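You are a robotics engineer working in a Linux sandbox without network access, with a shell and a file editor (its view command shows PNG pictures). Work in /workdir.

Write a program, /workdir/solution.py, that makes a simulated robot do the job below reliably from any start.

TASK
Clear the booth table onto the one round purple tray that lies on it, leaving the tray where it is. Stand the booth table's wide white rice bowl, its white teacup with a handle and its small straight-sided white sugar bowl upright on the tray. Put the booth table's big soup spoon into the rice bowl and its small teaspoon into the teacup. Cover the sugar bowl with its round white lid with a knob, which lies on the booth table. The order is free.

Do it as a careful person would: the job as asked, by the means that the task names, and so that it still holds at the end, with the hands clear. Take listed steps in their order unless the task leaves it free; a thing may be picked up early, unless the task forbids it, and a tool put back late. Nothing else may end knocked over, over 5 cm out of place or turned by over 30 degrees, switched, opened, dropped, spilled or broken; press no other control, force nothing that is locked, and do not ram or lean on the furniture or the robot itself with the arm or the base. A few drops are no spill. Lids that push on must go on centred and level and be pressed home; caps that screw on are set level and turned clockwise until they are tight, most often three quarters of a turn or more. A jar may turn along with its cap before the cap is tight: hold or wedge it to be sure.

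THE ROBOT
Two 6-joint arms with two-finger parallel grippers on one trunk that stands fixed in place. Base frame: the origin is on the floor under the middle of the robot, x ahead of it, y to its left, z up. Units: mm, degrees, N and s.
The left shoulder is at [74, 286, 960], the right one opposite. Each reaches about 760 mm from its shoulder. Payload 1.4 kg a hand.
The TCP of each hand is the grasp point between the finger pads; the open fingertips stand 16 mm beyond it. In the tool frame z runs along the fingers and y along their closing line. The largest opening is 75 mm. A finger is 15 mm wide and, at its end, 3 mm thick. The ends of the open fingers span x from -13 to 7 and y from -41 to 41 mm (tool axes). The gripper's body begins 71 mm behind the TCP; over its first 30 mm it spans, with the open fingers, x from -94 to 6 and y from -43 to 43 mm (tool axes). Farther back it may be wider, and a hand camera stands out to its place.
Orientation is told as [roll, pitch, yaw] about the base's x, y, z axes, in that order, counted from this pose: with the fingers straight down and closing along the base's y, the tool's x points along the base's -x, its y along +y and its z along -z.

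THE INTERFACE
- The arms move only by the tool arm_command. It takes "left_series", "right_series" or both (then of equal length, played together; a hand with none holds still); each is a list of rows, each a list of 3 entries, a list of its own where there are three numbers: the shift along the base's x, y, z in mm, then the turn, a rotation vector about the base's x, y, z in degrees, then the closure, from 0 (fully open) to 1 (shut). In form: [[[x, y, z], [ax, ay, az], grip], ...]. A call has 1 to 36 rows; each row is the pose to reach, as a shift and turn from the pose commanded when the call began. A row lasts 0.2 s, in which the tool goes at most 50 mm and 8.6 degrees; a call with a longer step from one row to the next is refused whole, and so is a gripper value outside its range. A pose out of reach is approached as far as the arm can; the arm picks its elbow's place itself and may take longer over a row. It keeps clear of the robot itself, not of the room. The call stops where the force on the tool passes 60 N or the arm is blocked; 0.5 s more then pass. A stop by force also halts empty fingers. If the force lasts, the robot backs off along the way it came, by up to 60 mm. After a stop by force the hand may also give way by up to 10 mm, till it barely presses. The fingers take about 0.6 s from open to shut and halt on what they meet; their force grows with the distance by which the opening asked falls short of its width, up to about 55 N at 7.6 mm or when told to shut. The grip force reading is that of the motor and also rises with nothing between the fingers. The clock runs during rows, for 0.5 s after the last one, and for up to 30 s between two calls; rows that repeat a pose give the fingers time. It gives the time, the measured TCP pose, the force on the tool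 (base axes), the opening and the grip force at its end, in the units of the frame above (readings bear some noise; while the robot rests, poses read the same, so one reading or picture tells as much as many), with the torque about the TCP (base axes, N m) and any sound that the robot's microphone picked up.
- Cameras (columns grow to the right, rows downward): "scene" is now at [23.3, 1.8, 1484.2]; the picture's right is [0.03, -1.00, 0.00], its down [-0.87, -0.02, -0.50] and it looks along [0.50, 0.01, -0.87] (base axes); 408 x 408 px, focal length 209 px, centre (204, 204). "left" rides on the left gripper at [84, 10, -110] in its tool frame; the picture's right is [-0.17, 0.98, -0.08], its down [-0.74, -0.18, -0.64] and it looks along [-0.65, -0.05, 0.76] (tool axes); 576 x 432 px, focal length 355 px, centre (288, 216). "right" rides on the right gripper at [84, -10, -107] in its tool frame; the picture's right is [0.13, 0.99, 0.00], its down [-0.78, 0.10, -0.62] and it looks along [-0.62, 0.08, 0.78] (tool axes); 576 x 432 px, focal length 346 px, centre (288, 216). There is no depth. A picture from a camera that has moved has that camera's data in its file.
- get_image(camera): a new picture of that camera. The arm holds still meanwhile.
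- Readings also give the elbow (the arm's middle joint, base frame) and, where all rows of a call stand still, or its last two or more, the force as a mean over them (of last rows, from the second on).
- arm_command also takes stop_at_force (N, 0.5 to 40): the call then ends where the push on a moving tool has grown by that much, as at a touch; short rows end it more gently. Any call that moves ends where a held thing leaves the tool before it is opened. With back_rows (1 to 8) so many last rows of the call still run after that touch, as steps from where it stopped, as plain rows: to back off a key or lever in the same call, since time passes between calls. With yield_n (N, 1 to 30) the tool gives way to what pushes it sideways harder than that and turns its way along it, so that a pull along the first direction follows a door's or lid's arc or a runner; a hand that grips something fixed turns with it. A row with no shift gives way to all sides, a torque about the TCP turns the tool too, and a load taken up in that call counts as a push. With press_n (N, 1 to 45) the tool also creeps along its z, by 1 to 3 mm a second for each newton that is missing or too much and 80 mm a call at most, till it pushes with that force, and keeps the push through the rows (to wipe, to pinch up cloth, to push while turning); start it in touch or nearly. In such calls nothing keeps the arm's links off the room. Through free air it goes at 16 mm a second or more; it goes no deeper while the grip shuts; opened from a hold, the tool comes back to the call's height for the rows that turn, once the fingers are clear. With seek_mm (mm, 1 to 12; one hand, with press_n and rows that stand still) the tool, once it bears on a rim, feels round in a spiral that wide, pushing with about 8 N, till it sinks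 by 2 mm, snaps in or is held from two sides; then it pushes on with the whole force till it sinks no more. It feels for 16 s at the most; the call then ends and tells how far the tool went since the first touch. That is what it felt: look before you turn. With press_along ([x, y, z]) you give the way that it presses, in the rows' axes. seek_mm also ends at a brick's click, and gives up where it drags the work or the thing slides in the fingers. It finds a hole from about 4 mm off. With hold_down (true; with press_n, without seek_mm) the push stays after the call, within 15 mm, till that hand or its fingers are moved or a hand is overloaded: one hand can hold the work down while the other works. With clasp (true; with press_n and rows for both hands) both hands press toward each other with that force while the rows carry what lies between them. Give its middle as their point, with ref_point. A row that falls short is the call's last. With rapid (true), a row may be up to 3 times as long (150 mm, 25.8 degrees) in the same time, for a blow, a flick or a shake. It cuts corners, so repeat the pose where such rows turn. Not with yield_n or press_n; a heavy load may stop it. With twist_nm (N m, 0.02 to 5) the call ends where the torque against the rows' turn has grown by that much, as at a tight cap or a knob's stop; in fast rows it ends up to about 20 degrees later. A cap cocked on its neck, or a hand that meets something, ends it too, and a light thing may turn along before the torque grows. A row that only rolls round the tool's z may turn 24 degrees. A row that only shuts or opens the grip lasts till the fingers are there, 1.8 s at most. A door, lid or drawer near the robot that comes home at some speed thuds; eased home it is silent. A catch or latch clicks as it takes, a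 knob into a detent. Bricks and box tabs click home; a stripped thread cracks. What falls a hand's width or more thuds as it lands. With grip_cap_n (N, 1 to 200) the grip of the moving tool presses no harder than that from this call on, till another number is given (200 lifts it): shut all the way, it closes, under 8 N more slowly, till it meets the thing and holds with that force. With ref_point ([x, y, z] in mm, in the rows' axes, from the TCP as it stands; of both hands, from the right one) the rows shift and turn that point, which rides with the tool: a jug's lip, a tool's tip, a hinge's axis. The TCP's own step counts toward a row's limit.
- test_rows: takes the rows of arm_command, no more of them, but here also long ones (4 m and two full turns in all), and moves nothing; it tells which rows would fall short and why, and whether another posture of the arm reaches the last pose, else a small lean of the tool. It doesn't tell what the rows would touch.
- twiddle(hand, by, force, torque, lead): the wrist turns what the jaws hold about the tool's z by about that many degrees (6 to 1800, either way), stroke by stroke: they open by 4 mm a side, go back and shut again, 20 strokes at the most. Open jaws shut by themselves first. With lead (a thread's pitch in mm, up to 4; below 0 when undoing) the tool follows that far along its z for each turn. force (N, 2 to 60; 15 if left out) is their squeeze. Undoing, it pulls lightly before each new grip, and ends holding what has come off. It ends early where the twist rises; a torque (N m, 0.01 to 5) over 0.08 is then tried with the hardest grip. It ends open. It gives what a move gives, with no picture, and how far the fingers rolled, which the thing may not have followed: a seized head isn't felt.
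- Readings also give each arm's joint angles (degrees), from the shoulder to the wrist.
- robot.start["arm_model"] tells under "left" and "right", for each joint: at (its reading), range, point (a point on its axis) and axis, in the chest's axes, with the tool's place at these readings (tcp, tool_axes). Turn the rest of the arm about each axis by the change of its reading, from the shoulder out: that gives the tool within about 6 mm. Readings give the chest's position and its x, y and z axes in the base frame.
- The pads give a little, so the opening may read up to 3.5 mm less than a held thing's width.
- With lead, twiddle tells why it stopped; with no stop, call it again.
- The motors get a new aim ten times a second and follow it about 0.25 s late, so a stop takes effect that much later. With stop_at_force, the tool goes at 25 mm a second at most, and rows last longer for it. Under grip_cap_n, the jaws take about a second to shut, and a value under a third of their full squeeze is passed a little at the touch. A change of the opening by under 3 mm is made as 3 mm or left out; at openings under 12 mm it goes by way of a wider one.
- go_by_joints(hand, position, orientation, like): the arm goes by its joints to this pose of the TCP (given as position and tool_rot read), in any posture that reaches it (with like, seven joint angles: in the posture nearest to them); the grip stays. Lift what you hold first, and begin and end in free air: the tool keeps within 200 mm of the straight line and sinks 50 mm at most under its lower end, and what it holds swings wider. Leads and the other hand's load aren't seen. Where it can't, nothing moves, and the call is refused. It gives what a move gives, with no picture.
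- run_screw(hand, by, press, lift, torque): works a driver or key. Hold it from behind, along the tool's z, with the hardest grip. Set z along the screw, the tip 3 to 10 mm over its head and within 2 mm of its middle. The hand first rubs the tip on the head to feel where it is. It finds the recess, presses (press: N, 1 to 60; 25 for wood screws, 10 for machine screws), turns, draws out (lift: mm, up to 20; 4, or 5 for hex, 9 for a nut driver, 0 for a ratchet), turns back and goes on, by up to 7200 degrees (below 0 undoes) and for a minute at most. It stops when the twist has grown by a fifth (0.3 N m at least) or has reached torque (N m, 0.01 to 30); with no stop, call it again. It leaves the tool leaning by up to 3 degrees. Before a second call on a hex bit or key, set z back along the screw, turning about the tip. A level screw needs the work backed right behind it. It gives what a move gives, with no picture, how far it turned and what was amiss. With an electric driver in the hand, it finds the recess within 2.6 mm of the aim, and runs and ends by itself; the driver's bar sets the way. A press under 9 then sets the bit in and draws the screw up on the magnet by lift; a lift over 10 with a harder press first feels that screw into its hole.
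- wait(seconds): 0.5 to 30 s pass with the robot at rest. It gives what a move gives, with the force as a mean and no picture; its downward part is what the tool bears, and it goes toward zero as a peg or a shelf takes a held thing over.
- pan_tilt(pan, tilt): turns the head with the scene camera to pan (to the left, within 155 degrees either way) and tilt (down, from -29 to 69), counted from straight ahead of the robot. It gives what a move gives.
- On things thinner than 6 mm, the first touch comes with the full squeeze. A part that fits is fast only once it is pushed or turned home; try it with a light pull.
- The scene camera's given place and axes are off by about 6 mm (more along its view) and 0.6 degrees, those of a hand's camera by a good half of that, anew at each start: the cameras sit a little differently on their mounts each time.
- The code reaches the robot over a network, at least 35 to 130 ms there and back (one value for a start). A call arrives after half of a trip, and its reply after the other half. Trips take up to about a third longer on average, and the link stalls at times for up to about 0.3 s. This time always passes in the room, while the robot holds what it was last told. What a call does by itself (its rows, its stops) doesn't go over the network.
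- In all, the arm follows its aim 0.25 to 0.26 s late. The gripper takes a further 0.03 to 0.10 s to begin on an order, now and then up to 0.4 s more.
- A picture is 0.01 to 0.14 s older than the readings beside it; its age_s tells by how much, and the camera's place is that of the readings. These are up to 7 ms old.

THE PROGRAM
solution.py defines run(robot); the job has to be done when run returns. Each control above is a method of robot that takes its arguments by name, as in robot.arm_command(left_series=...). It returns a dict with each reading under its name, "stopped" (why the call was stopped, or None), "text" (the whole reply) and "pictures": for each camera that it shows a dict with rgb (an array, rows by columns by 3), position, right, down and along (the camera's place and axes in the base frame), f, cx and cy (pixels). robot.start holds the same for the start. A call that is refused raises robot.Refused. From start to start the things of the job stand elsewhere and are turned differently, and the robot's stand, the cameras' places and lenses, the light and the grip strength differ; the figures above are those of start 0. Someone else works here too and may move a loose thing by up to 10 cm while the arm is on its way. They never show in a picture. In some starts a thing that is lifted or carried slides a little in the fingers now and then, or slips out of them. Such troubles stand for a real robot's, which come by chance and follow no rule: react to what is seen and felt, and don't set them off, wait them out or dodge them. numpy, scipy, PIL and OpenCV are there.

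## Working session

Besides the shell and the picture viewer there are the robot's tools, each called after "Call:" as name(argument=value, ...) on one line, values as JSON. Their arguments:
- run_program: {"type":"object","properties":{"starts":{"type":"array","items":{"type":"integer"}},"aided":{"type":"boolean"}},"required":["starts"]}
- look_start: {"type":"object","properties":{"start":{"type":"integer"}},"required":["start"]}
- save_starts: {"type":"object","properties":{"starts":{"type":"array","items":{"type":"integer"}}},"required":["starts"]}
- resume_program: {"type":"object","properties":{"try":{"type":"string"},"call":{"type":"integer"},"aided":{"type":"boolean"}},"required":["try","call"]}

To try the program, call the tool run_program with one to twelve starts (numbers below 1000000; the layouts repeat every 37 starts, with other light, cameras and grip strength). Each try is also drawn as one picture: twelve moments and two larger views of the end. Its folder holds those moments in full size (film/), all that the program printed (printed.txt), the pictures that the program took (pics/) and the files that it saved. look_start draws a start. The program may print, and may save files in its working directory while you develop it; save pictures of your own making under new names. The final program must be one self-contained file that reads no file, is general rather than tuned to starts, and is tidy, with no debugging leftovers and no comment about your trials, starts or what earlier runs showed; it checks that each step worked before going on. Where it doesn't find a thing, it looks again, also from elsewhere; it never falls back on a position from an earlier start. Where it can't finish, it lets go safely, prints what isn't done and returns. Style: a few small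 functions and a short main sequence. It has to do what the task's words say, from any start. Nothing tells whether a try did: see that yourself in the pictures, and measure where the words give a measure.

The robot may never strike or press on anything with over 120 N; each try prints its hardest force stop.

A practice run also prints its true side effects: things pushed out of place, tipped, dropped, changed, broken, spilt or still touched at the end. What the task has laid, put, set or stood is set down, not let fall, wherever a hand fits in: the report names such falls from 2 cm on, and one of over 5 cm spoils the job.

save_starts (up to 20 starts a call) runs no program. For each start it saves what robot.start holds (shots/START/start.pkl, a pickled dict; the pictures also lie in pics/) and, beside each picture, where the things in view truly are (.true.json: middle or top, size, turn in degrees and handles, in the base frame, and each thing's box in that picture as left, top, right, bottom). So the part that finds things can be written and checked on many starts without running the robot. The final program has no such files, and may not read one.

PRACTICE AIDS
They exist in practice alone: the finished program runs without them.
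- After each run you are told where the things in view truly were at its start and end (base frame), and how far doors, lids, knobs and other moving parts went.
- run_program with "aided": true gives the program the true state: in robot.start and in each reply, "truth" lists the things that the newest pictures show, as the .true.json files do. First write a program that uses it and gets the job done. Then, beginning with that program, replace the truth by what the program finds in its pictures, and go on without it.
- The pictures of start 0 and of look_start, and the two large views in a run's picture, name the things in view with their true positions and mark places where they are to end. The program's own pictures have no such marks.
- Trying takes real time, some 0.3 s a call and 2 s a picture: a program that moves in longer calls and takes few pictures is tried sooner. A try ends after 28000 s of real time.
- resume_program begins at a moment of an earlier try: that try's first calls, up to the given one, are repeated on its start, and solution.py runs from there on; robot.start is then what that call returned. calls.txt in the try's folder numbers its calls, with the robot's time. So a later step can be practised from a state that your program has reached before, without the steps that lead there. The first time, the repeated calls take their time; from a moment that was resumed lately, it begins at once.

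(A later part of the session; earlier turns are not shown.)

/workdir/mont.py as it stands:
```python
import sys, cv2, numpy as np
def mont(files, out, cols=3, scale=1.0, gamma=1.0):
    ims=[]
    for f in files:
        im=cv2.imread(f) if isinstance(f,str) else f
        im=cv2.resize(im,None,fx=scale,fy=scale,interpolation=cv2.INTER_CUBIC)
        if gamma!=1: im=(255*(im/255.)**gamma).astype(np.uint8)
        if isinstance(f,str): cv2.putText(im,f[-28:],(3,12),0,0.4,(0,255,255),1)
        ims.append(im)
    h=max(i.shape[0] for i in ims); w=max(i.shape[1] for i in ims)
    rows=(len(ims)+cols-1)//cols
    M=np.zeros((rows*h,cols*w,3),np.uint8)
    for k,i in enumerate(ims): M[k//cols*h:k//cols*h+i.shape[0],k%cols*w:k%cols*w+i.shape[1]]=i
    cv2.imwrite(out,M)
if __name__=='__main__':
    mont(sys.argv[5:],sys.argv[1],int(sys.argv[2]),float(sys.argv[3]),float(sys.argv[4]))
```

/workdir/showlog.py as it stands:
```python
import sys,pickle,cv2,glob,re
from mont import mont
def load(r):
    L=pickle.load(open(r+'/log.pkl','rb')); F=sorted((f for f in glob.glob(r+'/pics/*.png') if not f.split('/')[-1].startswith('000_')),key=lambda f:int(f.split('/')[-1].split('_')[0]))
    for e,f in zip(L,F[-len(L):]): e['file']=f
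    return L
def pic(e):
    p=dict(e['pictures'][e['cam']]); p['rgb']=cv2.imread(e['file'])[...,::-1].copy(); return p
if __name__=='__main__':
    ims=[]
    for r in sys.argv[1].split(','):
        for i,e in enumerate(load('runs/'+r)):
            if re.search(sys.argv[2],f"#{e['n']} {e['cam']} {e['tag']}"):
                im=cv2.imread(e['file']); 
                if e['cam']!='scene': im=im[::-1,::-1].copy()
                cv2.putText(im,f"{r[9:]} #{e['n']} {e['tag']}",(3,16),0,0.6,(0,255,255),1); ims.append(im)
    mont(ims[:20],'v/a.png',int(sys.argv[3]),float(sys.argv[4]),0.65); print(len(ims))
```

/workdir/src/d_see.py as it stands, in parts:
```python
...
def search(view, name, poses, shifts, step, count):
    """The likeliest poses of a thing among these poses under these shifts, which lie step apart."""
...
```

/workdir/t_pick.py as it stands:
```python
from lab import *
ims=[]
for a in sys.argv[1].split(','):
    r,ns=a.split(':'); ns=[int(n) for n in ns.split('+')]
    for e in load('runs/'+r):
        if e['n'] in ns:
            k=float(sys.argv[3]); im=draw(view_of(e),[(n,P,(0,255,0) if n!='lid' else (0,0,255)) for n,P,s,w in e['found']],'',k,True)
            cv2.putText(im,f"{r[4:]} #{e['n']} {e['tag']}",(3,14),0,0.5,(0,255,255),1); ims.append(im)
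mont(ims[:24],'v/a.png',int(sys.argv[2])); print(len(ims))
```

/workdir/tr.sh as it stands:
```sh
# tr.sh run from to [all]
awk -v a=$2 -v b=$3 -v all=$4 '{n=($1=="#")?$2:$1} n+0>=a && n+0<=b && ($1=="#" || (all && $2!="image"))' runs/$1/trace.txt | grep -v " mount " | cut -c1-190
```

```bash
cd /workdir && cat src/e_job.py
```

```text
# ---------------------------------------------------------------- looking about

class Booth:
    """The robot, its arms, what it knows of the table and how far it has got."""

    def __init__(self, robot):
        self.robot, self.world, self.done, self.tries = robot, World(), set(), Counter()
        self.facing = robot.start["head pan, tilt"][0]
        self.arms = {hand: Arm(robot, hand) for hand in SHOULDERS}
        self.arm, self.head_tray, self.head_errors = self.arms["right"], None, []
        self.overview, self.overview_before = None, {}

    def park(self, arm):
        """Lifts an arm out of the way of the head's view and of the other arm."""
        side = np.sign(SHOULDERS[arm.hand][1])
        toward = max(side * self.facing, 0)
        way = np.clip(self.facing + side * (70 + toward), -135, 135)
        rest = tool(SHOULDERS[arm.hand] + (370 + 2 * toward) * level_vector(way) + 120 * UP, way, 0, 30)
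        if apart(arm.aim, rest) > 30:
            self.arm = arm
            arm.travel(self.world, rest)

    def use(self, hand):
        """Parks all arms but the named one."""
        for arm in self.arms.values():
            if arm.hand != hand:
                self.park(arm)
        self.arm = self.arms.get(hand, self.arm)
        return self.arm


def work_area(world, step):
    """Points at the table's height round the tray that a hand can reach."""
    points = grid(place(world.poses["tray"]), 760, step)
    return points[np.min([norm((points - shoulder)[:, :2]) for shoulder in SHOULDERS.values()], 0) < 760]


def table_points(world):
    """Points that lie between things on the table, and so on the table too."""
    ring = level_vector(np.arange(0, 360, 45.0))
    corners = np.vstack([place(pose) + ring * getattr(SHAPES[name], "radius", 15) for name, pose in world.poses.items()])
    points = work_area(world, 50)
    return points[spatial.Delaunay(np.vstack([corners, world.ground])[:, :2]).find_simplex(points[:, :2], tol=0.01) >= 0]


def look_for_tray(booth):
    """Turns the head till it sees the tray; gives the picture and the tray's place in it."""
    for pan, tilt in ((0, 60), (0, 50), (40, 55), (-40, 55)):
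        booth.robot.pan_tilt(pan=booth.facing + pan, tilt=tilt)
        picture = booth.robot.get_image(camera="scene")["pictures"]["scene"]
        view = View(picture, [hull for arm in booth.arms.values() for hull in arm.hulls()])
        score, tray = find_tray(view)
        if score > LEAST_SPOT:
            return view, place(tray)
    raise Failed("the tray is not in sight")


def survey(booth):
    """Looks from the head for the tray, the open dishes and whatever has no known place.
    The head's camera is taken to be off by as much as the hands have so far seen things elsewhere."""
    world = booth.world
    booth.use(None)
    if booth.overview:
        booth.head_errors.append(place(world.poses["tray"]) - booth.head_tray)
    booth.overview, booth.head_tray = look_for_tray(booth)
    error = np.median(booth.head_errors or [np.zeros(3)], 0)
    say("   head error", error)
    booth.overview.eye += error
    tray = frame(booth.head_tray + error)
    world.shift(place(tray) - place(world.poses.setdefault("tray", tray)))
    spot_dishes(booth)
    world.poses.update(share_spots(booth, [name for name in HOMES if name not in world.poses]))
    world.ground = table_points(world)


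def share_spots(booth, names):
    """The poses of those of the things that the head's picture shows, no two at one spot."""
    points = work_area(booth.world, 5)
    options = [likely_spots(booth.overview, booth.world, name, points, 3) + [(LEAST_SPOT, None)] for name in names]

    def worth(choice):
        poses = [pose for _, pose in choice if pose is not None]
        return sum(score for score, _ in choice) - sum(apart(a, b) < 50 for a, b in itertools.combinations(poses, 2))

    best = max(itertools.product(*options), key=worth)
    for name, (score, pose) in zip(names, best): note("survey", name, score, pose)
    return {name: pose for name, (_, pose) in zip(names, best) if pose is not None}


def spot_dishes(booth):
    """Notes where the open, upright dishes are; one that has moved or is off the tray's floor is not done."""
    world = booth.world
    names = [dish for name, dish in HOMES.items() if not world.is_raised(name) and not world.is_tipped(dish)]
    before = {name: world.poses.pop(name, np.eye(4)) for name in names}
    for name, pose in share_spots(booth, names).items():
        floor = TRAY_FLOOR * (apart(pose, world.poses["tray"]) < SHAPES["tray"].rim)
        world.poses[name] = frame(place(pose) + floor * UP, "Z", heading(before[name][:3, 0]))
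    booth.done -= {name for name in names if not world.stands_on_tray(name) or apart(world.poses[name], before[name]) > 30}


def look(booth, point, hands=tuple(SHOULDERS), like=None):
    """A picture of a point from the hand that sees it best, if possible turned like the given pose."""
    arms = [booth.arms[hand] for hand in hands]
    for arm in arms:
        arm.opening = MAX_OPENING
    plans = {arm.hand: plan_look(booth.world, arm.hand, arm.sight, arm.balls(), point, like) for arm in arms}
    hand = min(plans, key=lambda hand: plans[hand][0] + 0.2 * (hand != booth.arm.hand))
    if not np.isfinite(plans[hand][0]):
        raise Failed("no hand can look there")
    arm = booth.use(hand)
    arm.travel(booth.world, plans[hand][1])
    return arm.view()


def believed(name, found, leeway=1.0, view=None):
    """The pose that a search has found, if the picture bears it out."""
    score, pose = found
    note("observe", name, score, pose, view)
    if score < leeway * LEAST_SCORE[name]:
        raise Failed("the %s is not where it should be" % name)
    return pose


def line_up(world, name, known, seen):
    """Notes where an upright round thing is seen; unless it has moved, the rest of the world is off by as much."""
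    shift = top_of(name, seen) - top_of(name, known)
    world.shift(shift if norm(shift[:2]) < 28 or name == "tray" else shift * UP)
    world.poses[name] = shifted(known, shift)


def observe(world, view, name, reach):
    """Finds an upright round thing in a hand's picture."""
    line_up(world, name, world.poses[name], believed(name, find(view, name, world.poses[name], reach), view=view))


def observe_dish(world, view, name):
    """Finds a dish in a hand's picture, upright or tipped over."""
    known = world.poses[name]
    upright = frame((place(known) + top_of(name, known)) * (0.5, 0.5, 0) + world.table * UP) if world.is_tipped(name) else known
    found = find(view, name, upright, 60)
    score, lying = find_lying(view, name, place(upright)) if found[0] < SURELY_UPRIGHT else found
    if lying[2, 2] < UPRIGHT and score > 0.06 + max(found[0], LEAST_SCORE[name]):
        note("lying %.2f" % found[0], name, score, lying, view)
        world.poses[name] = stepped(known, place(lying) - place(known), tilt_between(known, lying))
    else:
        line_up(world, name, upright, believed(name, found, view=view))


def observe_spoon(world, view, name, leeway):
    """Finds a spoon on the table in a hand's picture, unless the other spoon's outline suits it better."""
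    near = shifted(world.poses[name], (world.table - world.poses[name][2, 3]) * UP)
    found = {spoon: find(view, spoon, near, 51) for spoon in SPOONS if spoon == name or not world.is_raised(spoon)}
    pose = believed(name, found[name], leeway, view=view)
    shown = max(found, key=lambda spoon: found[spoon][0] * SHAPES[spoon].length ** 0.25 * (apart(found[spoon][1], pose) < 35))
    world.poses[shown] = frame(place(found[shown][1]), "Z", heading(found[shown][1][:3, 0]))
    if shown != name:
        del world.poses[name]
        raise Failed("the %s lies where the %s should be" % (shown, name))


def observe_inside(world, view, name):
    """Finds a spoon in its dish in a hand's picture."""
    observe(world, view, HOMES[name], 36)
    world.poses[name] = believed(name, find_inside(view, name, world.poses[HOMES[name]]), 0.9, view=view)


def inspect(booth, name, hands=tuple(SHOULDERS), like=None, leeway=1.0):
    """Looks at a resting thing from above and notes its pose; a dish seen on the tray or a spoon seen in its dish is done."""
    world = booth.world
    view = look(booth, top_of(name, world.poses[name]), hands, like)
    if name == "lid" and world.is_raised(name) and is_open(view, world.poses["sugar bowl"]):
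        raise Failed("the sugar bowl is open")
    if name in DISHES:
        observe_dish(world, view, name)
        if world.stands_on_tray(name):
            booth.done.add(name)
    elif name == "lid":
        observe(world, view, name, 60)
    elif world.is_raised(name):
        observe_inside(world, view, name)
        booth.done.add(name)
    else:
        observe_spoon(world, view, name, leeway)
    if name == "teacup":
        score, turned = turn_by_handle(view, world.poses[name])
        note("handle", name, score, turned)
        if like is None or score > LEAST_HANDLE:
            world.poses[name] = turned


def places_to_try(booth, name):
    """Where a thing was, the changed and the likely spots in the head's picture, its dish, and spots in wide pictures from the hands."""
    world = booth.world
    if name in world.poses:
        yield world.poses[name]
    if name in booth.overview_before and name not in SPOONS:
        yield from changed_spots(booth.overview, booth.overview_before[name], world, name, work_area(world, 5), 2)
    yield from (pose for _, pose in likely_spots(booth.overview, world, name, work_area(world, 5), 3))
    if name in HOMES:
        yield shifted(world.poses[HOMES[name]], LID_SEAT * UP)
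    for out, swing in ((270, 0), (400, 45), (400, -45), (650, 30), (650, -30), (600, 0)):
        middle = out * level_vector(heading(place(world.poses["tray"])) + swing) + world.table * UP
        with suppress(Failed):
            view = look(booth, middle + 120 * UP)
            yield from (pose for score, pose in likely_spots(view, world, name, grid(middle, 260, 5), 2) if score > 0.25)


def locate(booth, name):
    """Has a hand look at one place after another till it sees the thing."""
    world = booth.world
    for pose in places_to_try(booth, name):
        world.poses[name] = pose
        with suppress(Failed):
            inspect(booth, name, leeway=1.0 if world.beyond_table(pose) < 120 else 1.2)
            others = [other for other in world.poses if other not in (name, "tray", HOMES.get(name))]
            if name in booth.done or all(apart(world.poses[name], world.poses[other]) > 40 for other in others):
                return
        world.poses.pop(name, None)
        world.failed.append(booth.arm.bound_for)
    booth.tries[name] += MAX_TRIES // 2
    raise Failed("the %s is nowhere to be seen" % name)


def sight_goal(booth, move):
    """The goal as the moving hand sees it, by the tray or dish that the thing goes to."""
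    world, base = booth.world, HOMES.get(move.name, "tray")
    offset = place(move.goal) - place(world.poses[base])
    point = top_of(base, world.poses[base]) + (0.6 * offset if base == "tray" else 0)
    observe(world, look(booth, point, [move.hand], move.goal @ move.hold), base, 36)
    return shifted(move.goal, place(world.poses[base]) + offset - place(move.goal))


# ---------------------------------------------------------------- taking and leaving

def reach_round(world, arm, move):
    """Lines the fingers up over a rim or the lid's knob and lowers them round it."""
    name, known = move.name, world.poses[move.name]
    grasp, axis = known @ move.grasp, known[:3, 2]
    arm.travel(world, stand_off(world, arm.hand, shifted(grasp, 42 * axis), hand_balls(arm.opening), name))
    view = arm.view()
    seen = believed(name, find(view, name, known, 30, close=True), 0.85, view=view)
    grasp[:3, 3] = place(seen @ move.grasp)
    arm.ease(shifted(grasp, 30 * axis), 0.4)
    view = arm.view()
    grasp[:3, 3] = place(believed(name, find_again(view, name, seen), CLOSE_UP, view=view) @ move.grasp)
    if apart(arm.pose, shifted(grasp, 30 * axis)) > 3:
        arm.settle(shifted(grasp, 24 * axis))
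    arm.ease(grasp)


def reach_spoon(world, arm, move):
    """Lines the fingers up over a handle and lowers them till they meet the table."""
    name, known = move.name, world.poses[move.name]
    arm.travel(world, shifted(known @ move.grasp, 32 * UP))
    view, pinch = arm.view(), carried(move.hold, np.array([(-3, 0, 10)]))
    pose = believed(name, find(view, name, known, 24, close=True), CLOSE_UP, view=view)
    seen, expected = carried(np.array([pose, known]), pinch)[:, 0] - view.eye

    def grasp_at(higher):
        """The grasp on the line of view, with the table so much higher than supposed."""
        along, across, _ = (seen * (expected[2] + higher) / seen[2] - expected) @ known[:3, :3]
        return known @ frame((np.clip(along, -12, 12), across, higher)) @ move.grasp

    grasp = grasp_at(0.0)
    for _ in range(2):
        if not arm.touch_down(grasp, 28):
            raise Failed("the fingers did not meet the table at the %s" % name)
        tried, grasp = grasp, grasp_at((arm.pose - known @ move.grasp)[2, 3] + 1 - arm.width / 2 * abs(grasp[2, 1]))
        say("   touch", place(grasp) - place(tried))
        if apart(tried, grasp) < 6:
            break


def take(booth, move):
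    """Brings the open fingers round a thing, grips it and lifts it."""
    world, arm, name = booth.world, booth.arm, move.name
    arm.move, arm.opening = move, KNOB_OPENING if name == "lid" else GRASP_OPENING
    (reach_spoon if name in SPOONS else reach_round)(world, arm, move)
    arm.grip(0)
    note("gripped %.1f" % arm.width, name, 0, arm.pose @ np.linalg.inv(move.hold))
    if not arm.holds():
        raise Failed("the fingers missed the %s" % name)
    lies = arm.pose @ np.linalg.inv(move.hold)
    world.poses[name], arm.weight = frame(place(lies), "Z", heading(lies[:3, 0])), WEIGHTS[name]
    arm.ease(shifted(off_plate(shifted(arm.pose, 60 * UP), arm.balls()), -36 * UP))


def true_hold(arm, view, name, hold):
    """The hold on a round thing as the picture shows it."""
    pinch = carried(hold, np.array([(-3.0, 0.0, 8.0)]))[0]
    score, pose = find_tipped(view, name, arm.pose @ np.linalg.inv(hold), pinch, 6)
    note("held", name, score, pose, view)
    return np.linalg.inv(pose) @ arm.pose if score > CLOSE_UP * LEAST_SCORE[name] else hold


def leaving_pose(arm, hold, goal, near):
    """The tool pose, about as near is turned, that brings the held thing's foot to the goal and as level as can be."""
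    hangs = near @ np.linalg.inv(hold)
    tilt = tilt_between(hangs, goal)
    for most in (12.0, 8.0, 4.0, 0.0):
        pose = stepped(hangs, place(goal) - place(hangs), unit(tilt) * min(norm(tilt), most)) @ hold
        if np.isfinite(strain(arm.hand, shifted(pose, 15 * UP))):
            break
    return pose


def set_down(booth, move, goal):
    """Stands or lays the held thing on the tray or the table."""
    arm, target = booth.arm, goal @ move.hold
    arm.travel(booth.world, shifted(target, (34 + 5 * arm.weight) * UP))
    if move.name not in SPOONS:
        target = leaving_pose(arm, true_hold(arm, arm.view(), move.name, move.hold), goal, target)
    arm.ease(shifted(target, 30 * UP))
    if not arm.touch_down(target, 32):
        raise Failed("the %s met nothing to stand on" % move.name)
    booth.world.poses[move.name] = goal
    note("down", move.name, 0, arm.pose @ np.linalg.inv(move.hold))
    arm.let_go(40 * UP)


def put_in(booth, move, goal):
    """Lowers the held spoon into its dish, leaves it leaning on the rim and sees that it is there."""
    world, arm, target = booth.world, booth.arm, goal @ move.hold
    arm.travel(world, shifted(target, 70 * UP))
    note("goal", move.name, 0, goal)
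    arm.settle(shifted(target, 55 * UP))
    arm.ease(shifted(target, 30 * UP))
    touched = arm.touch_down(target, 20)
    note("down %s" % touched, move.name, 0, arm.pose @ np.linalg.inv(move.hold), arm.view())
    world.poses[move.name] = goal
    arm.let_go(-40 * arm.pose[:3, 2])
    inspect(booth, move.name)


def line_up_lid(arm, move, bowl):
    """Brings the held lid over the sugar bowl's rim, both in one picture; gives the bowl's pose and the tool's at the seat."""
    hold, name = move.hold, "sugar bowl"
    for first, height in ((True, 22), (False, 13)):
        view = arm.view()
        hold = true_hold(arm, view, "lid", hold)
        view.hide(carried(arm.pose @ np.linalg.inv(hold), lid_hull()))
        bowl = believed(name, find(view, name, bowl, 30, close=True) if first else find_again(view, name, bowl), CLOSE_UP, view=view)
        target = leaving_pose(arm, hold, bowl @ frame(LID_SEAT * UP), move.goal @ move.hold)
        target = shifted(target, (arm.pose - target)[2, 3] * (bowl[:3, 2] - UP))
        arm.settle(shifted(target, height * UP))
    return bowl, target


def put_on(booth, move, goal):
    """Sets the held lid on the sugar bowl, jiggles it into the rim and sees that it lies there."""
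    world, arm = booth.world, booth.arm
    arm.travel(world, stand_off(world, arm.hand, shifted(goal @ move.hold, 72 * UP), arm.balls(), "lid"))
    bowl, target = line_up_lid(arm, move, shifted(goal, -LID_SEAT * UP))
    lid_at(arm, target)
    arm.ease(target, 0.1)
    lid_at(arm, target)
    arm.weight = 0.0
    for wide in (3.5, 7.0):
        for aside in [0 * UP, *wide * level_vector(np.arange(0, 360, 60.0)), 0 * UP]:
            arm.ease(shifted(target, aside + np.clip((arm.pose - target)[2, 3] - 5, -8, -2) * UP), 0.1)
            lid_at(arm, target)
        if (arm.pose - target)[2, 3] < 2.5:
            break
    world.shift(place(bowl) - place(world.poses["sugar bowl"]))
    world.poses["lid"] = frame(place(bowl) + LID_SEAT * UP)
    arm.let_go(28 * UP)
    view = arm.view()
    score, lid = find_tipped(view, "lid", bowl @ frame(LID_SEAT * UP), SHAPES["lid"].height * UP, 15)
    rise = np.linalg.inv(bowl @ frame(LID_SEAT * UP)) @ lid
    gape = rise[2, 3] + SHAPES["lid"].rim * norm(rise[2, :2])
    note("seated", "lid", score, lid, view)
    say("   lid gape %.1f score %.2f" % (gape, score), place(rise), np.subtract(SPY.show("lid")[0], SPY.show("sugar bowl")[0]) if SPY.T else "")
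    if score < CLOSE_UP * LEAST_SCORE["lid"] or gape > 5 or norm(rise[:2, 3]) > 11:
        raise Failed("the lid does not lie in the sugar bowl's rim")


def carry_out(booth, move):
    """Looks at the thing and at its goal with the hand that moves it, takes it and leaves it."""
    world, name, planned = booth.world, move.name, booth.world.poses[move.name]
    goal = sight_goal(booth, move) if move.final and not world.is_raised(name) else None
    inspect(booth, name, [move.hand], planned @ move.grasp, leeway=0.85)
    if apart(planned, world.poses[name]) > 40 or norm(turn_between(planned, world.poses[name])) > 25:
        raise Failed("the %s has moved" % name)
    take(booth, move)
    if goal is None:
        goal = shifted(move.goal, place(world.poses[name]) - place(planned @ move.grasp @ np.linalg.inv(move.hold)))
    if name in DISHES or not move.final:
        set_down(booth, move, goal)
    elif name in SPOONS:
        put_in(booth, move, goal)
    else:
        put_on(booth, move, goal)


def note_slip(world, arm):
    """A thing that has left the fingers may lie where it was or at its dish, if the hand is there; else its place is unknown."""
    name, lies = arm.move.name, arm.pose @ np.linalg.inv(arm.move.hold)
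    if name in HOMES and apart(lies, world.poses[HOMES[name]]) < 60:
        world.poses[name] = shifted(world.poses[HOMES[name]], LID_SEAT * UP)
    elif apart(lies, world.poses[name]) > 40:
        del world.poses[name]


def recover(booth):
    """After a step has failed: puts back what the hand still holds, else lowers it where it is, and lifts the hand."""
    world, arm = booth.world, booth.arm
    world.failed.append(arm.bound_for)
    with suppress(Failed):
        if arm.holds():
            set_down(booth, arm.move, world.poses[arm.move.name])
    with suppress(Failed):
        if arm.holds():
            arm.touch_down(arm.pose, arm.pose[2, 3] - world.table)
    if arm.weight and not arm.holds():
        note_slip(world, arm)
    with suppress(Failed):
        arm.let_go(30 * UP)


# ---------------------------------------------------------------- the job

def next_move(booth):
    """The next move that the job needs, or None: the dishes first, then the lid and the spoons."""
    world = booth.world
    left = [name for name in JOB if name not in booth.done and booth.tries[name] < MAX_TRIES
            and (name in DISHES or HOMES[name] in booth.done)]
    dishes = [name for name in left if name in DISHES]
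    for name in dishes or left[:1]:
        if name in HOMES or name not in world.poses or booth.tries[name] or (name == "teacup" and not booth.tries):
            locate(booth, name)
    if booth.done.intersection(left):
        return next_move(booth)
    if dishes:
        return plan_dish(world, dishes)
    return plan_move(world, left[0], *seats_in(left[0], world.poses[HOMES[left[0]]])) if left else None


def step(booth):
    """Looks the table over and moves one thing; tells whether there was any to move."""
    survey(booth)
    move = next_move(booth)
    if move is None:
        return False
    booth.tries[move.name] += 1
    booth.overview_before[move.name] = booth.overview
    say("MOVE", move.name, move.hand, "%.1f" % move.cost, "" if move.final else "RELAY", tool_angles(booth.world.poses[move.name] @ move.grasp), tool_angles(move.goal @ move.hold))
    if not np.isfinite(move.cost):
        raise Failed("no hand can move the %s" % move.name)
    carry_out(booth, move)
    if move.final and move.name in HOMES:
        booth.done.add(move.name)
    return True


def run(robot):
    booth = Booth(robot)
    for _ in range(MAX_STEPS):
        try:
            if not step(booth):
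                break
        except Failed as trouble:
            say("Trouble:", trouble)
            recover(booth)
    for name in JOB:
        if name not in booth.done:
            print("Not done: the %s is not %s the %s." % (name, "in" if name in SPOONS else "on", HOMES.get(name, "tray")))
```

```bash
cd /workdir && cat src/dev.py ed.py x_drop.py; cat runs/027_start150/printed.txt | tail -30; ls runs/027_start150
```

```text
# ---------------------------------------------------------------- dev helpers
import pickle, os, time, traceback
np.set_printoptions(precision=1, suppress=True, linewidth=200)
NAMES={'used rice bowl':'rice bowl','used teacup':'teacup','sugar bowl':'sugar bowl','sugar bowl lid':'lid','used soup spoon':'soup spoon','teaspoon':'teaspoon','tray':'tray','serving tray':'tray'}
class Spy:
    def __init__(s,robot):
        s.r=robot; s.start=robot.start; s.Refused=robot.Refused; s.T={}; s.log=[]; s.eases=[]; s.last=robot.start; s.tag=''; s.n=0; s.trace=open('trace.txt','w'); s.note(robot.start); s.t0=time.time()
    def note(s,d):
        for t in d.get('truth',[]) or []:
            if t['name'] in NAMES: s.T[NAMES[t['name']]]=t
    def __getattr__(s,k):
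        def f(**kw):
            d=getattr(s.r,k)(**kw); s.note(d); s.n+=1
            if k=='get_image':
                c=kw['camera']; p=dict(d['pictures'][c]); p.pop('rgb')
                s.log.append({**{a:b for a,b in s.last.items() if a not in('pictures','text')},'pictures':{c:p},'cam':c,'tag':s.tag,'T':dict(s.T),'n':s.n,'found':[]})
                print(s.n,'image',c,s.tag,file=s.trace)
            elif 'left_position' in d:
                s.last=d
                for h in ('left','right'):
                    if h+'_series' in kw:
                        extra=[l for l in d['text'].split('\n') if not l.startswith(('left_','right_','time','chest','head','left joints','right joints'))]
                        print(s.n,d['time'],h[0],len(kw[h+'_series']),np.array(kw[h+'_series'][-1][0]),d[h+'_position'],d[h+'_tool_rot'],'F',d[h+'_wrist_force'],'w',d[h+'_grip_width'],d[h+'_grip_force'],extra or '',file=s.trace)
                        if extra: print('  !!',s.n,str(extra)[:200])
            s.trace.flush()
            return d
        return f
    def show(s,n):
        t=s.T.get(n); return t and (t.get('centre'),t['yaw'],t.get('tilt'),t.get('foot_top_z'))
    def save(s): pickle.dump(s.log,open('log.pkl','wb')); pickle.dump(s.eases,open('eases.pkl','wb'))
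def say(*a):
    print('#',SPY.n,*a,file=SPY.trace)
    if a[0] not in('MOVE','   lid at','   touch','   head error'): print(SPY.n,*a)
def note(what,name,score,pose,view=None):
    if pose is None: return print('#  ',what,name,'none',file=SPY.trace)
    print('#  ',SPY.n,what,name,'%.2f'%score,carried(pose,SHAPES[name].top/2*UP[None])[0],'yaw %.0f'%heading(pose[:3,0]),'tilt',tilt_between(np.eye(4),pose)[:2],SPY.show(name) or '',file=SPY.trace)
    if view is not None or what=='survey':
        SPY.log[-1]['found'].append((name,pose.copy(),score,what)); SPY.log[-1]['tag']+='%s %s %.2f '%(what,name,score)
def true_pose(name,t,z):
    c=np.array(t.get('centre',t.get('top'))); c[2]=t['foot_top_z'][0] if 'foot_top_z' in t else z
    if name=='teacup': c-=13*level_vector(t['yaw'])
    return frame(c,'Z',t['yaw'])
def lid_at(arm,target):
    if SPY.T:
        R=frame((0,0,0),'Z',tool_angles(target)[0])[:3,:3]
        say('   lid at',(place(arm.pose)-place(target))@R,'true',(np.subtract(SPY.show('lid')[0],SPY.show('sugar bowl')[0])-44*UP)@R,SPY.show('lid')[2],SPY.show('sugar bowl'))
_ease=Arm.ease
def ease(s,target,pace=0.2):
    p,a=s.pose,s.aim; _ease(s,target,pace)
    if 'SPY' in globals(): SPY.eases.append((SPY.n,s.hand,s.move.name if s.holds() else '',p,a,target,s.aim,s.pose))
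Arm.ease=ease
_run=globals().get('run')
def run(robot):
    global SPY
    SPY=Spy(robot)
    try: globals().get('main',_run)(SPY)
    finally: SPY.save(); print('real %.0fs'%(time.time()-SPY.t0))
def sub(f,*pairs):
    f='src/'+f+'.py'; s=open(f).read()
    for a,b in zip(pairs[::2],pairs[1::2]):
        assert s.count(a)==1,(f,a,s.count(a))
        s=s.replace(a,b)
    open(f,'w').write(s)
def swap(f,start,end,text):
    f='src/'+f+'.py'; s=open(f).read(); i=s.index(start); j=s.index(end,i) if end else len(s)
    open(f,'w').write(s[:i]+text+s[j:])

_travel=Arm.travel; DROPPED=set(); MAX_STEPS=34
def travel(self,world,target):
    name=self.move.name if self.holds() else None
    rng=np.random.default_rng(int(abs(target[0,3])*1000))
    if name is None or name in DROPPED: return _travel(self,world,target)
    DROPPED.add(name)
    if name in DISHES and rng.random()<0.6: return _travel(self,world,target)
    self.bound_for=target
    path=plan_path(world,self.hand,self.aim,off_plate(target,self.balls()),self.balls(),name)
    self.follow(path[:int(rng.uniform(26,66))],0.6)
    self.grip(self.width+20); self.grip(0)
    raise Failed('dropped on purpose %s'%name)
Arm.travel=travel
50 Trouble: dropped on purpose rice bowl
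141 Trouble: dropped on purpose lid
182    lid gape 2.2 score 0.73 [-0.5 -0.7  0.4] [ 0. -1. 43.]
210 Trouble: dropped on purpose teaspoon
227 Trouble: the soup spoon is not where it should be
255 Trouble: the fingers missed the soup spoon
276 Trouble: the fingers missed the soup spoon
299 Trouble: the fingers missed the soup spoon
319 Trouble: the fingers missed the soup spoon
338 Trouble: the fingers missed the soup spoon
356 Trouble: the fingers missed the soup spoon
381 Trouble: the fingers missed the soup spoon
Not done: the soup spoon is not in the rice bowl.
real 1386s
calls.txt
eases.pkl
film
film.png
log.pkl
pics
printed.txt
solution.py
trace.txt
```

```bash
cd /workdir && bash tr.sh 027_start150 220 280 1 | cut -c1-200
```

```text
220 502.7 l 26 [ 357.7 -408.1 -157.6] [565.1, 231.2, 919.0] [10.0, 19.1, -116.1] F [7.4, -3.1, 1.4] w 75.1 0.1 
#   221 observe soup spoon 0.59 [599.8 231.8 753.5] yaw 67 tilt [-1.1  0.5] ([606.0, 233.0, 761.0], 64.0, 0, [752.0, 771.0])
# 221 MOVE soup spoon left 3.6  [-113.1    0.   -14. ] [-105.2   45.2   40.5]
222 508.3 l 7 [  75.9 -157.1   22.6] [640.2, 75.8, 948.9] [40.3, 7.6, -128.2] F [2.3, -0.9, 0.8] w 75.1 0.1 
#   223 observe rice bowl 0.79 [702.   -8.9 780.4] yaw -15 tilt [-4.1  3.1] ([708.0, -5.0, 786.0], 165.0, 0, [756.0, 816.0])
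224 511.3 l 7 [-89.  132.5 -46.2] [554.4, 201.5, 896.2] [10.6, 19.4, -117.2] F [7.8, -4.5, 0.1] w 75.1 0.1 
#   225 observe soup spoon 0.60 [598.3 236.9 750.9] yaw 67 tilt [-1.2  0.5] ([606.0, 233.0, 761.0], 64.0, 0, [752.0, 771.0])
226 516.5 l 5 [  30.5   -8.4 -107.6] [583.2, 196.6, 797.2] [0.5, 14.5, -113.3] F [-10.8, 5.1, 0.1] w 36.0 0.1 
#   227 observe soup spoon 0.10 [600.4 212.  746.5] yaw 55 tilt [ 0.1 -0. ] ([711.0, 205.0, 762.0], 73.0, 12, [747.0, 776.0])
# 227 Trouble: the soup spoon is not where it should be
228 519.0 l 3 [ 1.3 -1.8  5.8] [584.3, 195.4, 797.4] [0.8, 14.5, -113.4] F [-0.5, 0.0, -0.1] w 36.0 0.0 
229 520.6 l 3 [0. 0. 0.] [582.7, 195.9, 793.5] [0.5, 14.5, -113.5] F [2.8, -1.0, -0.3] w 51.9 0.1 
230 522.4 l 6 [ 1.7 -0.6 36.2] [582.7, 196.0, 822.4] [0.3, 14.5, -113.5] F [1.4, -1.4, -1.8] w 51.9 0.0 
231 528.2 l 25 [-378.2  443.5  246.7] [209.1, 639.9, 1076.8] [-0.3, -29.3, 65.9] F [3.3, 4.4, 2.7] w 51.9 0.1 
# 233    head error [-18.1   5.8  19. ]
#   233 survey rice bowl 0.65 [712.6  -0.8 786.7] yaw 0 tilt [0. 0.] ([708.0, -5.0, 786.0], 165.0, 0, [756.0, 816.0])
234 534.4 l 15 [ 363.4 -375.9 -163.3] [569.5, 263.8, 910.2] [-10.0, 19.3, 101.5] F [11.6, 2.0, 0.4] w 75.1 0.1 
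#   235 observe soup spoon 0.17 [654.3 254.8 768.5] yaw 12 tilt [ 0.1 -0.6] ([707.0, 206.0, 761.0], 73.0, 13, [747.0, 776.0])
236 546.6 l 36 [ 74.1 -49.2  44.5] [640.9, 215.2, 966.4] [21.1, 18.8, -112.7] F [-13.4, 3.5, -4.2] w 75.1 0.0 
237 547.6 l 2 [  0.1  -0.  -45.9] [642.2, 215.0, 908.5] [20.2, 18.7, -112.9] F [9.9, -3.6, 0.2] w 75.1 0.1 
#   238 observe soup spoon 0.57 [702.7 208.7 756.2] yaw 77 tilt [-1.   0.2] ([707.0, 206.0, 761.0], 73.0, 13, [747.0, 776.0])
# 238 MOVE soup spoon left 12.2  [ 77.2 -28.   10. ] [ 89.8 -45.2 -44.5]
239 559.1 l 36 [ -10.4 -157.3   79.1] [631.8, 57.8, 995.8] [-33.9, 25.8, 73.7] F [-6.3, 2.1, -0.3] w 75.1 0.1 
240 560.1 l 2 [  0.4  -0.2 -45.7] [635.2, 57.1, 948.2] [-33.9, 25.8, 73.6] F [13.6, -2.8, 2.3] w 75.1 0.0 
#   241 observe rice bowl 0.76 [700.8  -7.3 790.2] yaw -15 tilt [-3.7  3.9] ([708.0, -5.0, 786.0], 165.0, 0, [756.0, 816.0])
242 562.8 l 6 [  0.3 149.4 -42.7] [634.2, 203.6, 910.5] [-21.0, 9.6, 86.5] F [-1.9, -0.4, -0.2] w 75.1 0.0 
#   243 observe soup spoon 0.56 [706.1 205.1 755. ] yaw 78 tilt [-0.8  0.2] ([707.0, 206.0, 761.0], 73.0, 13, [747.0, 776.0])
244 567.8 l 5 [  53.5  -45.3 -112.7] [687.3, 161.5, 797.1] [-28.1, -8.6, 83.3] F [-12.6, 3.2, 1.5] w 36.0 0.0 
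#   245 observe soup spoon 0.45 [713.7 216.2 745.2] yaw 79 tilt [ 0.1 -0. ] ([707.0, 206.0, 761.0], 73.0, 13, [747.0, 776.0])
246 570.6 l 5 [  0.2   5.6 -24.8] [689.6, 164.5, 775.4] [-28.1, -8.7, 83.2] F [-9.3, 0.8, 2.5] w 36.0 0.0 
247 572.2 l 4 [ 4.7 -2.  12.9] [691.9, 163.9, 777.1] [-29.2, -8.7, 83.1] F [12.0, -1.4, -3.1] w 36.0 0.1 
248 573.7 l 4 [ -4.3   0.4 -17.3] [692.0, 164.3, 774.9] [-29.0, -8.9, 83.1] F [-12.8, 1.7, 2.9] w 36.0 0.2 
249 575.0 l 3 [ 2.2 -2.3 -2.5] [692.0, 163.0, 775.2] [-29.0, -8.9, 83.0] F [-4.6, 1.0, 3.6] w 36.0 0.1 
# 249    touch [-4.5 -5.3  6.6]
250 576.4 l 4 [-2.9 -5.9 17.1] [687.0, 159.0, 776.4] [-27.9, -8.8, 82.7] F [-2.0, 0.1, 0.1] w 36.0 0.1 
251 577.6 l 3 [-0.  0. -4.] [687.6, 158.9, 777.2] [-28.0, -8.8, 82.7] F [-6.8, 1.6, 1.1] w 36.0 0.0 
252 578.9 l 3 [ 2.4 -0.5 -2.7] [693.1, 157.6, 776.0] [-29.3, -8.9, 83.3] F [8.7, -0.7, 2.1] w 36.0 0.1 
253 580.3 l 4 [-5.7  0.2 -8.6] [692.0, 157.6, 775.2] [-29.2, -8.8, 83.2] F [-3.7, 0.8, 1.8] w 36.0 0.0 
254 581.5 l 3 [ 2.7 -0.3 -0.7] [692.2, 157.5, 775.2] [-29.0, -8.9, 83.1] F [-6.2, 1.4, 2.0] w 36.0 0.1 
# 254    touch [0. 0. 0.]
255 582.9 l 3 [0. 0. 0.] [691.0, 157.9, 770.5] [-28.9, -8.9, 83.1] F [-0.4, -0.7, 1.2] w 0.0 38.5 
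#   255 gripped 0.0 soup spoon 0.00 [703.9 202.9 764.2] yaw 78 tilt [ -5.7 -27.9] ([711.0, 205.0, 761.0], 76.0, 13, [747.0, 776.0])
# 255 Trouble: the fingers missed the soup spoon
256 584.2 l 3 [3.2 1.7 7.8] [691.9, 158.4, 770.9] [-29.3, -8.8, 83.4] F [6.1, -0.6, 1.3] w 0.0 38.3 
257 585.6 l 3 [0. 0. 0.] [691.7, 158.3, 771.7] [-29.1, -8.7, 83.4] F [-6.2, 2.0, 0.8] w 15.9 0.1 
258 587.6 l 7 [ 3.8 -0.8 43.6] [692.8, 157.8, 807.5] [-29.7, -8.8, 83.4] F [0.3, 0.7, -0.9] w 15.9 0.0 
259 592.4 l 20 [-487.8  482.4  265.9] [207.9, 641.6, 1077.2] [0.2, -29.6, 66.6] F [2.9, 3.9, 2.0] w 15.9 0.0 
# 261    head error [-18.4   4.2  18.7]
#   261 survey rice bowl 0.65 [711.1  -2.6 787.5] yaw 0 tilt [0. 0.] ([708.0, -5.0, 786.0], 165.0, 0, [756.0, 816.0])
262 600.7 l 25 [ 435.7 -456.  -181.3] [640.3, 183.8, 890.7] [22.1, 27.5, -109.2] F [11.6, -4.5, 0.1] w 74.8 0.2 
#   263 observe soup spoon 0.46 [712.  206.1 754.9] yaw 76 tilt [-0.9  0.2] ([716.0, 204.0, 762.0], 76.0, 17, [745.0, 778.0])
# 263 MOVE soup spoon left 14.2  [-124.1   28.   -14. ] [-120.2   45.2   40.5]
264 606.6 l 7 [  -5.5 -115.7   46.7] [636.5, 70.3, 934.6] [39.1, 7.3, -127.9] F [1.8, -0.2, -0.9] w 74.8 0.0 
#   265 observe rice bowl 0.79 [702.7  -7.3 780.4] yaw -15 tilt [-4.1  3.1] ([708.0, -5.0, 786.0], 165.0, 0, [756.0, 816.0])
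266 609.5 l 6 [ 20.9 159.6 -49.5] [657.5, 226.0, 900.7] [20.9, 9.2, -116.4] F [-13.9, 2.2, -2.8] w 74.8 0.0 
#   267 observe soup spoon 0.48 [710.1 207.  758.3] yaw 77 tilt [-1.   0.3] ([716.0, 204.0, 762.0], 76.0, 17, [745.0, 778.0])
268 614.4 l 5 [ 38.6 -58.4 -98.5] [695.7, 170.0, 803.2] [28.8, 12.2, -116.8] F [3.7, 0.1, 0.2] w 36.0 0.0 
#   269 observe soup spoon 0.42 [716.2 208.7 744. ] yaw 77 tilt [ 1.5 -0.4] ([716.0, 204.0, 762.0], 76.0, 17, [745.0, 778.0])
270 617.3 l 5 [  6.3   9.9 -19.7] [701.8, 177.2, 783.4] [29.2, 12.4, -116.7] F [-4.8, 0.8, 0.2] w 36.0 0.0 
271 618.7 l 3 [-2.2  1.3 -5.3] [702.0, 178.4, 778.5] [28.8, 12.4, -116.7] F [3.8, -1.7, -0.3] w 36.0 0.1 
272 619.9 l 3 [-1.8 -2.1 -7.7] [700.3, 177.2, 772.6] [28.8, 12.3, -116.8] F [3.6, -0.7, 0.4] w 36.0 0.1 
273 621.1 l 3 [2.3 1.5 0.3] [701.6, 178.2, 771.7] [28.9, 12.3, -116.7] F [-7.4, 2.0, 1.7] w 36.0 0.0 
274 622.4 l 3 [-2.1 -0.9 -7.4] [702.6, 175.7, 770.2] [29.3, 12.6, -116.8] F [1.6, 0.5, 2.5] w 36.0 0.2 
275 623.6 l 3 [ 0.   1.6 -4.9] [703.4, 178.4, 769.4] [29.4, 12.8, -116.4] F [3.5, -1.6, 3.8] w 36.0 0.3 
# 275    touch [ 0.4 -1.6 -3.5]
276 625.4 l 3 [0. 0. 0.] [703.4, 177.6, 769.0] [29.4, 12.5, -116.6] F [-3.7, 0.6, 2.1] w 0.0 38.5 
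#   276 gripped 0.0 soup spoon 0.00 [729.7 210.  761.8] yaw 57 tilt [-15.6 -24. ] ([721.0, 202.0, 762.0], 81.0, 17, [745.0, 778.0])
# 276 Trouble: the fingers missed the soup spoon
277 626.8 l 4 [ 4.4 -2.8 16.3] [702.6, 176.9, 766.8] [29.4, 12.6, -116.6] F [-1.3, 0.9, -0.8] w 0.0 38.5 
278 628.3 l 3 [0. 0. 0.] [702.7, 177.0, 766.9] [29.4, 12.6, -116.6] F [-1.1, 0.4, -0.4] w 15.9 0.1 
279 630.3 l 7 [ 3.1 -0.9 40.4] [702.8, 176.9, 793.5] [29.2, 12.5, -116.7] F [0.0, 0.4, -2.4] w 15.9 0.0 
280 636.3 l 25 [-499.6  462.9  270.6] [209.1, 639.5, 1078.1] [0.0, -29.6, 65.9] F [2.5, 6.0, 4.9] w 15.9 0.1 
```

```bash
cd /workdir && python3 t_pick.py 027_start150:233+238+245+269 2 1.0
```

```text
4
```

View /workdir/v/a.png

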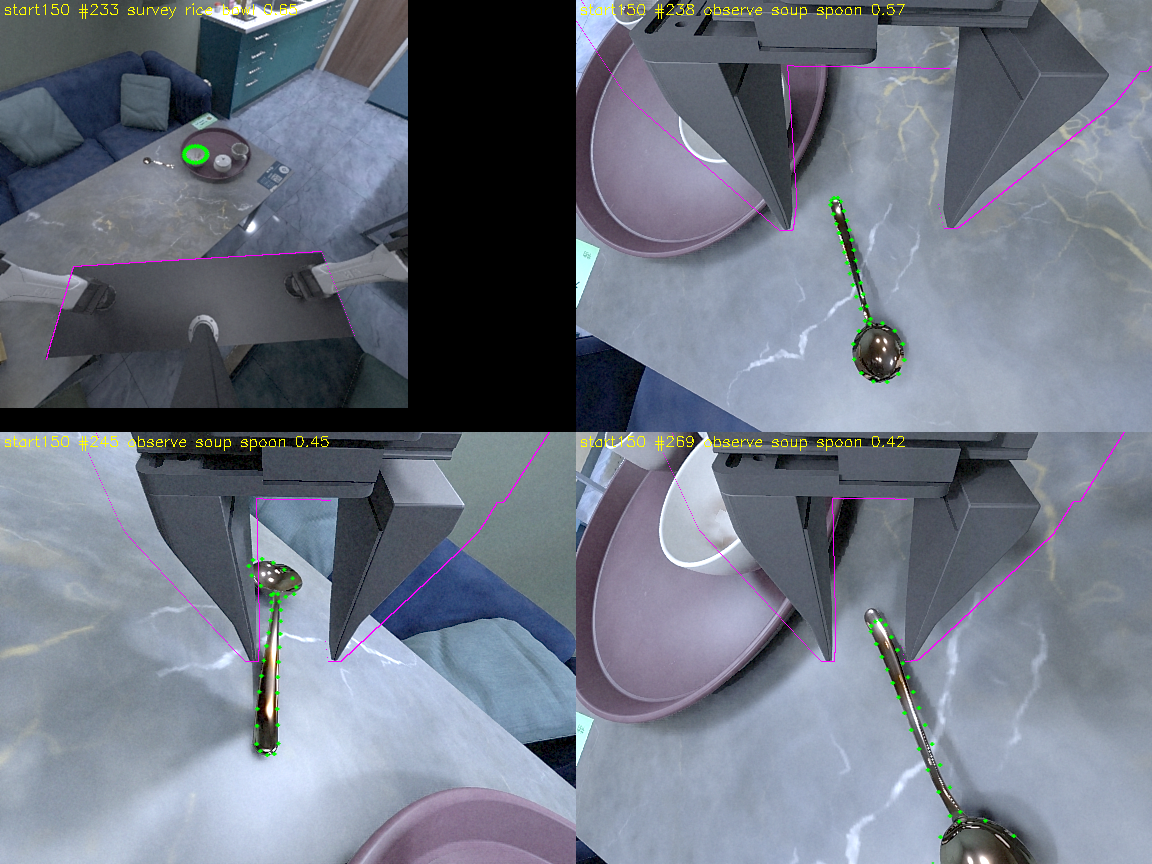

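```bash
cd /workdir && cat > t_roll.py <<'E'
import re,glob,collections
res=collections.defaultdict(list)
for f in sorted(glob.glob('runs/0[12]*/trace.txt')):
    cur=None
    for l in open(f):
        m=re.search(r'MOVE (\w* ?\w*spoon) (\w+) (\S+) (RELAY)? *\[ *(\S+) +(\S+) +([^\s\]]+)',l)
        if m: cur=m
        elif 'MOVE' in l: cur=None
        g=re.search(r'gripped (\S+)',l)
        if g and cur:
            res[round(abs(float(cur[6])))].append((f[5:17],cur[1][:3],cur[3],cur[4],cur[7],g[1])); cur=None
for k,v in sorted(res.items()):
    print(k,len(v),'missed',sum(float(x[-1])<0.8 for x in v))
    if k: 
        for x in v: print('   ',x)
E
python3 t_roll.py; grep MOVE runs/027_start150/trace.txt | tail -8
```

```text
0 186 missed 9
15 10 missed 2
    ('018_start47/', 'tea', '13.3', 'RELAY', '-28.', '0.0')
    ('021_start19/', 'sou', '5.4', None, '0.', '8.7')
    ('022_start24/', 'sou', '7.6', None, '38.', '0.0')
    ('022_start26/', 'sou', '5.9', None, '-14.', '2.2')
    ('023_start16/', 'tea', '3.0', None, '10.', '6.0')
    ('025_start115', 'sou', '4.0', None, '0.', '9.1')
    ('026_start127', 'tea', '3.7', None, '10.', '6.7')
    ('027_start137', 'tea', '2.6', None, '10.', '1.8')
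    ('027_start137', 'sou', '5.6', None, '-14.', '2.1')
    ('027_start152', 'sou', '3.3', None, '10.', '8.6')
28 7 missed 7
    ('027_start150', 'sou', '12.2', None, '10.', '0.0')
    ('027_start150', 'sou', '14.2', None, '-14.', '0.0')
    ('027_start150', 'sou', '17.9', 'RELAY', '38.', '0.0')
    ('027_start150', 'sou', '18.0', None, '30.', '0.0')
    ('027_start150', 'sou', '18.3', 'RELAY', '-28.', '0.0')
    ('027_start150', 'sou', '35.6', 'RELAY', '0.', '0.0')
    ('027_start150', 'sou', '16.4', None, '38.', '0.0')
# 221 MOVE soup spoon left 3.6  [-113.1    0.   -14. ] [-105.2   45.2   40.5]
# 238 MOVE soup spoon left 12.2  [ 77.2 -28.   10. ] [ 89.8 -45.2 -44.5]
# 263 MOVE soup spoon left 14.2  [-124.1   28.   -14. ] [-120.2   45.2   40.5]
# 284 MOVE soup spoon left 17.9 RELAY [-78.6  28.   38. ] [60.  0. 38.]
# 307 MOVE soup spoon left 18.0  [ 46.3 -28.   30. ] [ 74.8 -45.2 -24.5]
# 327 MOVE soup spoon left 18.3 RELAY [101.2 -28.  -28. ] [ 60.  -0. -28.]
# 346 MOVE soup spoon left 35.6 RELAY [-114.2   28.     0. ] [60.  0.  0.]
# 364 MOVE soup spoon left 16.4  [ 44.5 -28.   38. ] [ 74.8 -45.2 -16.5]
```

```bash
cd /workdir && cat lab.py; sed -n 225,240p runs/027_start150/calls.txt | cut -c1-150; ls runs | grep -v "_start[0-9]*$" | head; cat x_tip.py
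```

```text
import os
os.environ['OMP_NUM_THREADS']=os.environ['OPENBLAS_NUM_THREADS']='1'
import sys,time,glob,re
exec(''.join(open('src/%s.py'%f).read() for f in ('a_head','b_plan','c_arm','d_see','dev')))
from showlog import load,pic
from mont import mont
def hand_pose(e,h=None):
    h=h or e['cam']; return frame(e[h+'_position'],'xyz',*e[h+'_tool_rot'])@tool((0,0,0),0,0,0)
def view_of(e):
    return View(pic(e),hand_hulls(hand_pose(e),e[e['cam']+'_grip_width']) if e['cam']!='scene' else (),e.get('error',0.0))
def draw(v,items,text='',k=1,mask=True):
    im=(255*np.clip((v.rgb[...,::-1]-4)/np.percentile(v.rgb,99.5),0,1)**0.65).astype(np.uint8).copy()
    if mask: im[(cv2.dilate(v.shown,np.ones((2,2)))>v.shown)]=(255,0,255)
    im=cv2.resize(im,None,fx=k,fy=k,interpolation=cv2.INTER_CUBIC)
    for n,P,col in items:
        o=outline_in(v,n,P,1,0) if isinstance(n,str) else n; p=carried(P,o[:,:3]); t=o[:,3:6]@P[:3,:3].T; p=p+o[:,6:7]*unit(np.cross(p-v.eye,t))
        for a,b in (v.pixels(p)+0.5)*k-0.5:
            if abs(a)<5000 and abs(b)<5000: cv2.circle(im,(int(round(a*16)),int(round(b*16))),20,col,-1,cv2.LINE_AA,4)
    if v.light.shape[0]!=v.light.shape[1]: im=im[::-1,::-1].copy()
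    cv2.putText(im,text,(3,18),0,0.65,(0,255,255),2); return im
def tilt(P): return np.degrees(np.arccos(min(P[2,2],1)))
RUNS=sorted(glob.glob('runs/008_*'),key=lambda r:int(r.split('start')[1]))
def zoom(v,items,text,k=3,half=(110,100)):
    im=draw(v,items,'',k,False); c=v.pixels(np.mean([top_of(n,P) for n,P,_ in items],0)[None])[0]
    c=(np.array(v.light.shape[::-1])-c)*k; im=cv2.copyMakeBorder(im,600,600,600,600,0); x,y=(c+600).astype(int)
    im=im[y-half[1]*k:y+half[1]*k,x-half[0]*k:x+half[0]*k].copy(); cv2.putText(im,text,(3,18),0,0.65,(0,255,255),2); return im
225 511.4 s get_image
226 516.5 s arm_command
227 516.6 s get_image
228 519.0 s arm_command
229 520.6 s arm_command
230 522.4 s arm_command
231 528.2 s arm_command
232 529.3 s pan_tilt
233 529.5 s get_image
234 534.4 s arm_command
235 534.5 s get_image
236 546.6 s arm_command
237 547.6 s arm_command
238 547.8 s get_image
239 559.1 s arm_command
240 560.1 s arm_command

JOB=DISHES
_sd=set_down; TIPPED=set()
def set_down(booth,move,goal):
    arm,name=booth.arm,move.name
    if name in TIPPED or name=='rice bowl' and len(TIPPED)<2: return _sd(booth,move,goal)
    TIPPED.add(name); rng=np.random.default_rng(int(abs(goal[0,3])*100))
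    at=goal if rng.random()<0.4 else booth.world.poses[name]
    d,sp=combinations(range(0,360,20),range(0,360,20))
    P=frame(place(at)+(SHAPES[name].radius+16)*UP,'ZYZ',d,78,sp)@frame(-SHAPES[name].top/2*UP); T=P@move.hold
    c=strain(arm.hand,T)+strain(arm.hand,shifted(T,50*UP))+crowding(clearance(booth.world,T,arm.balls(),(name,)))+(norm(turn_between(arm.pose,T))/120)**2+rng.random(len(T))
    if not np.isfinite(c.min()): return _sd(booth,move,goal)
    arm.travel(booth.world,T[c.argmin()]); arm.grip(40); arm.ease(shifted(arm.pose,35*P[c.argmin(),:3,2]+20*UP)); SPY.wait(seconds=3)
    raise Failed('tipped on purpose %s'%name)
```

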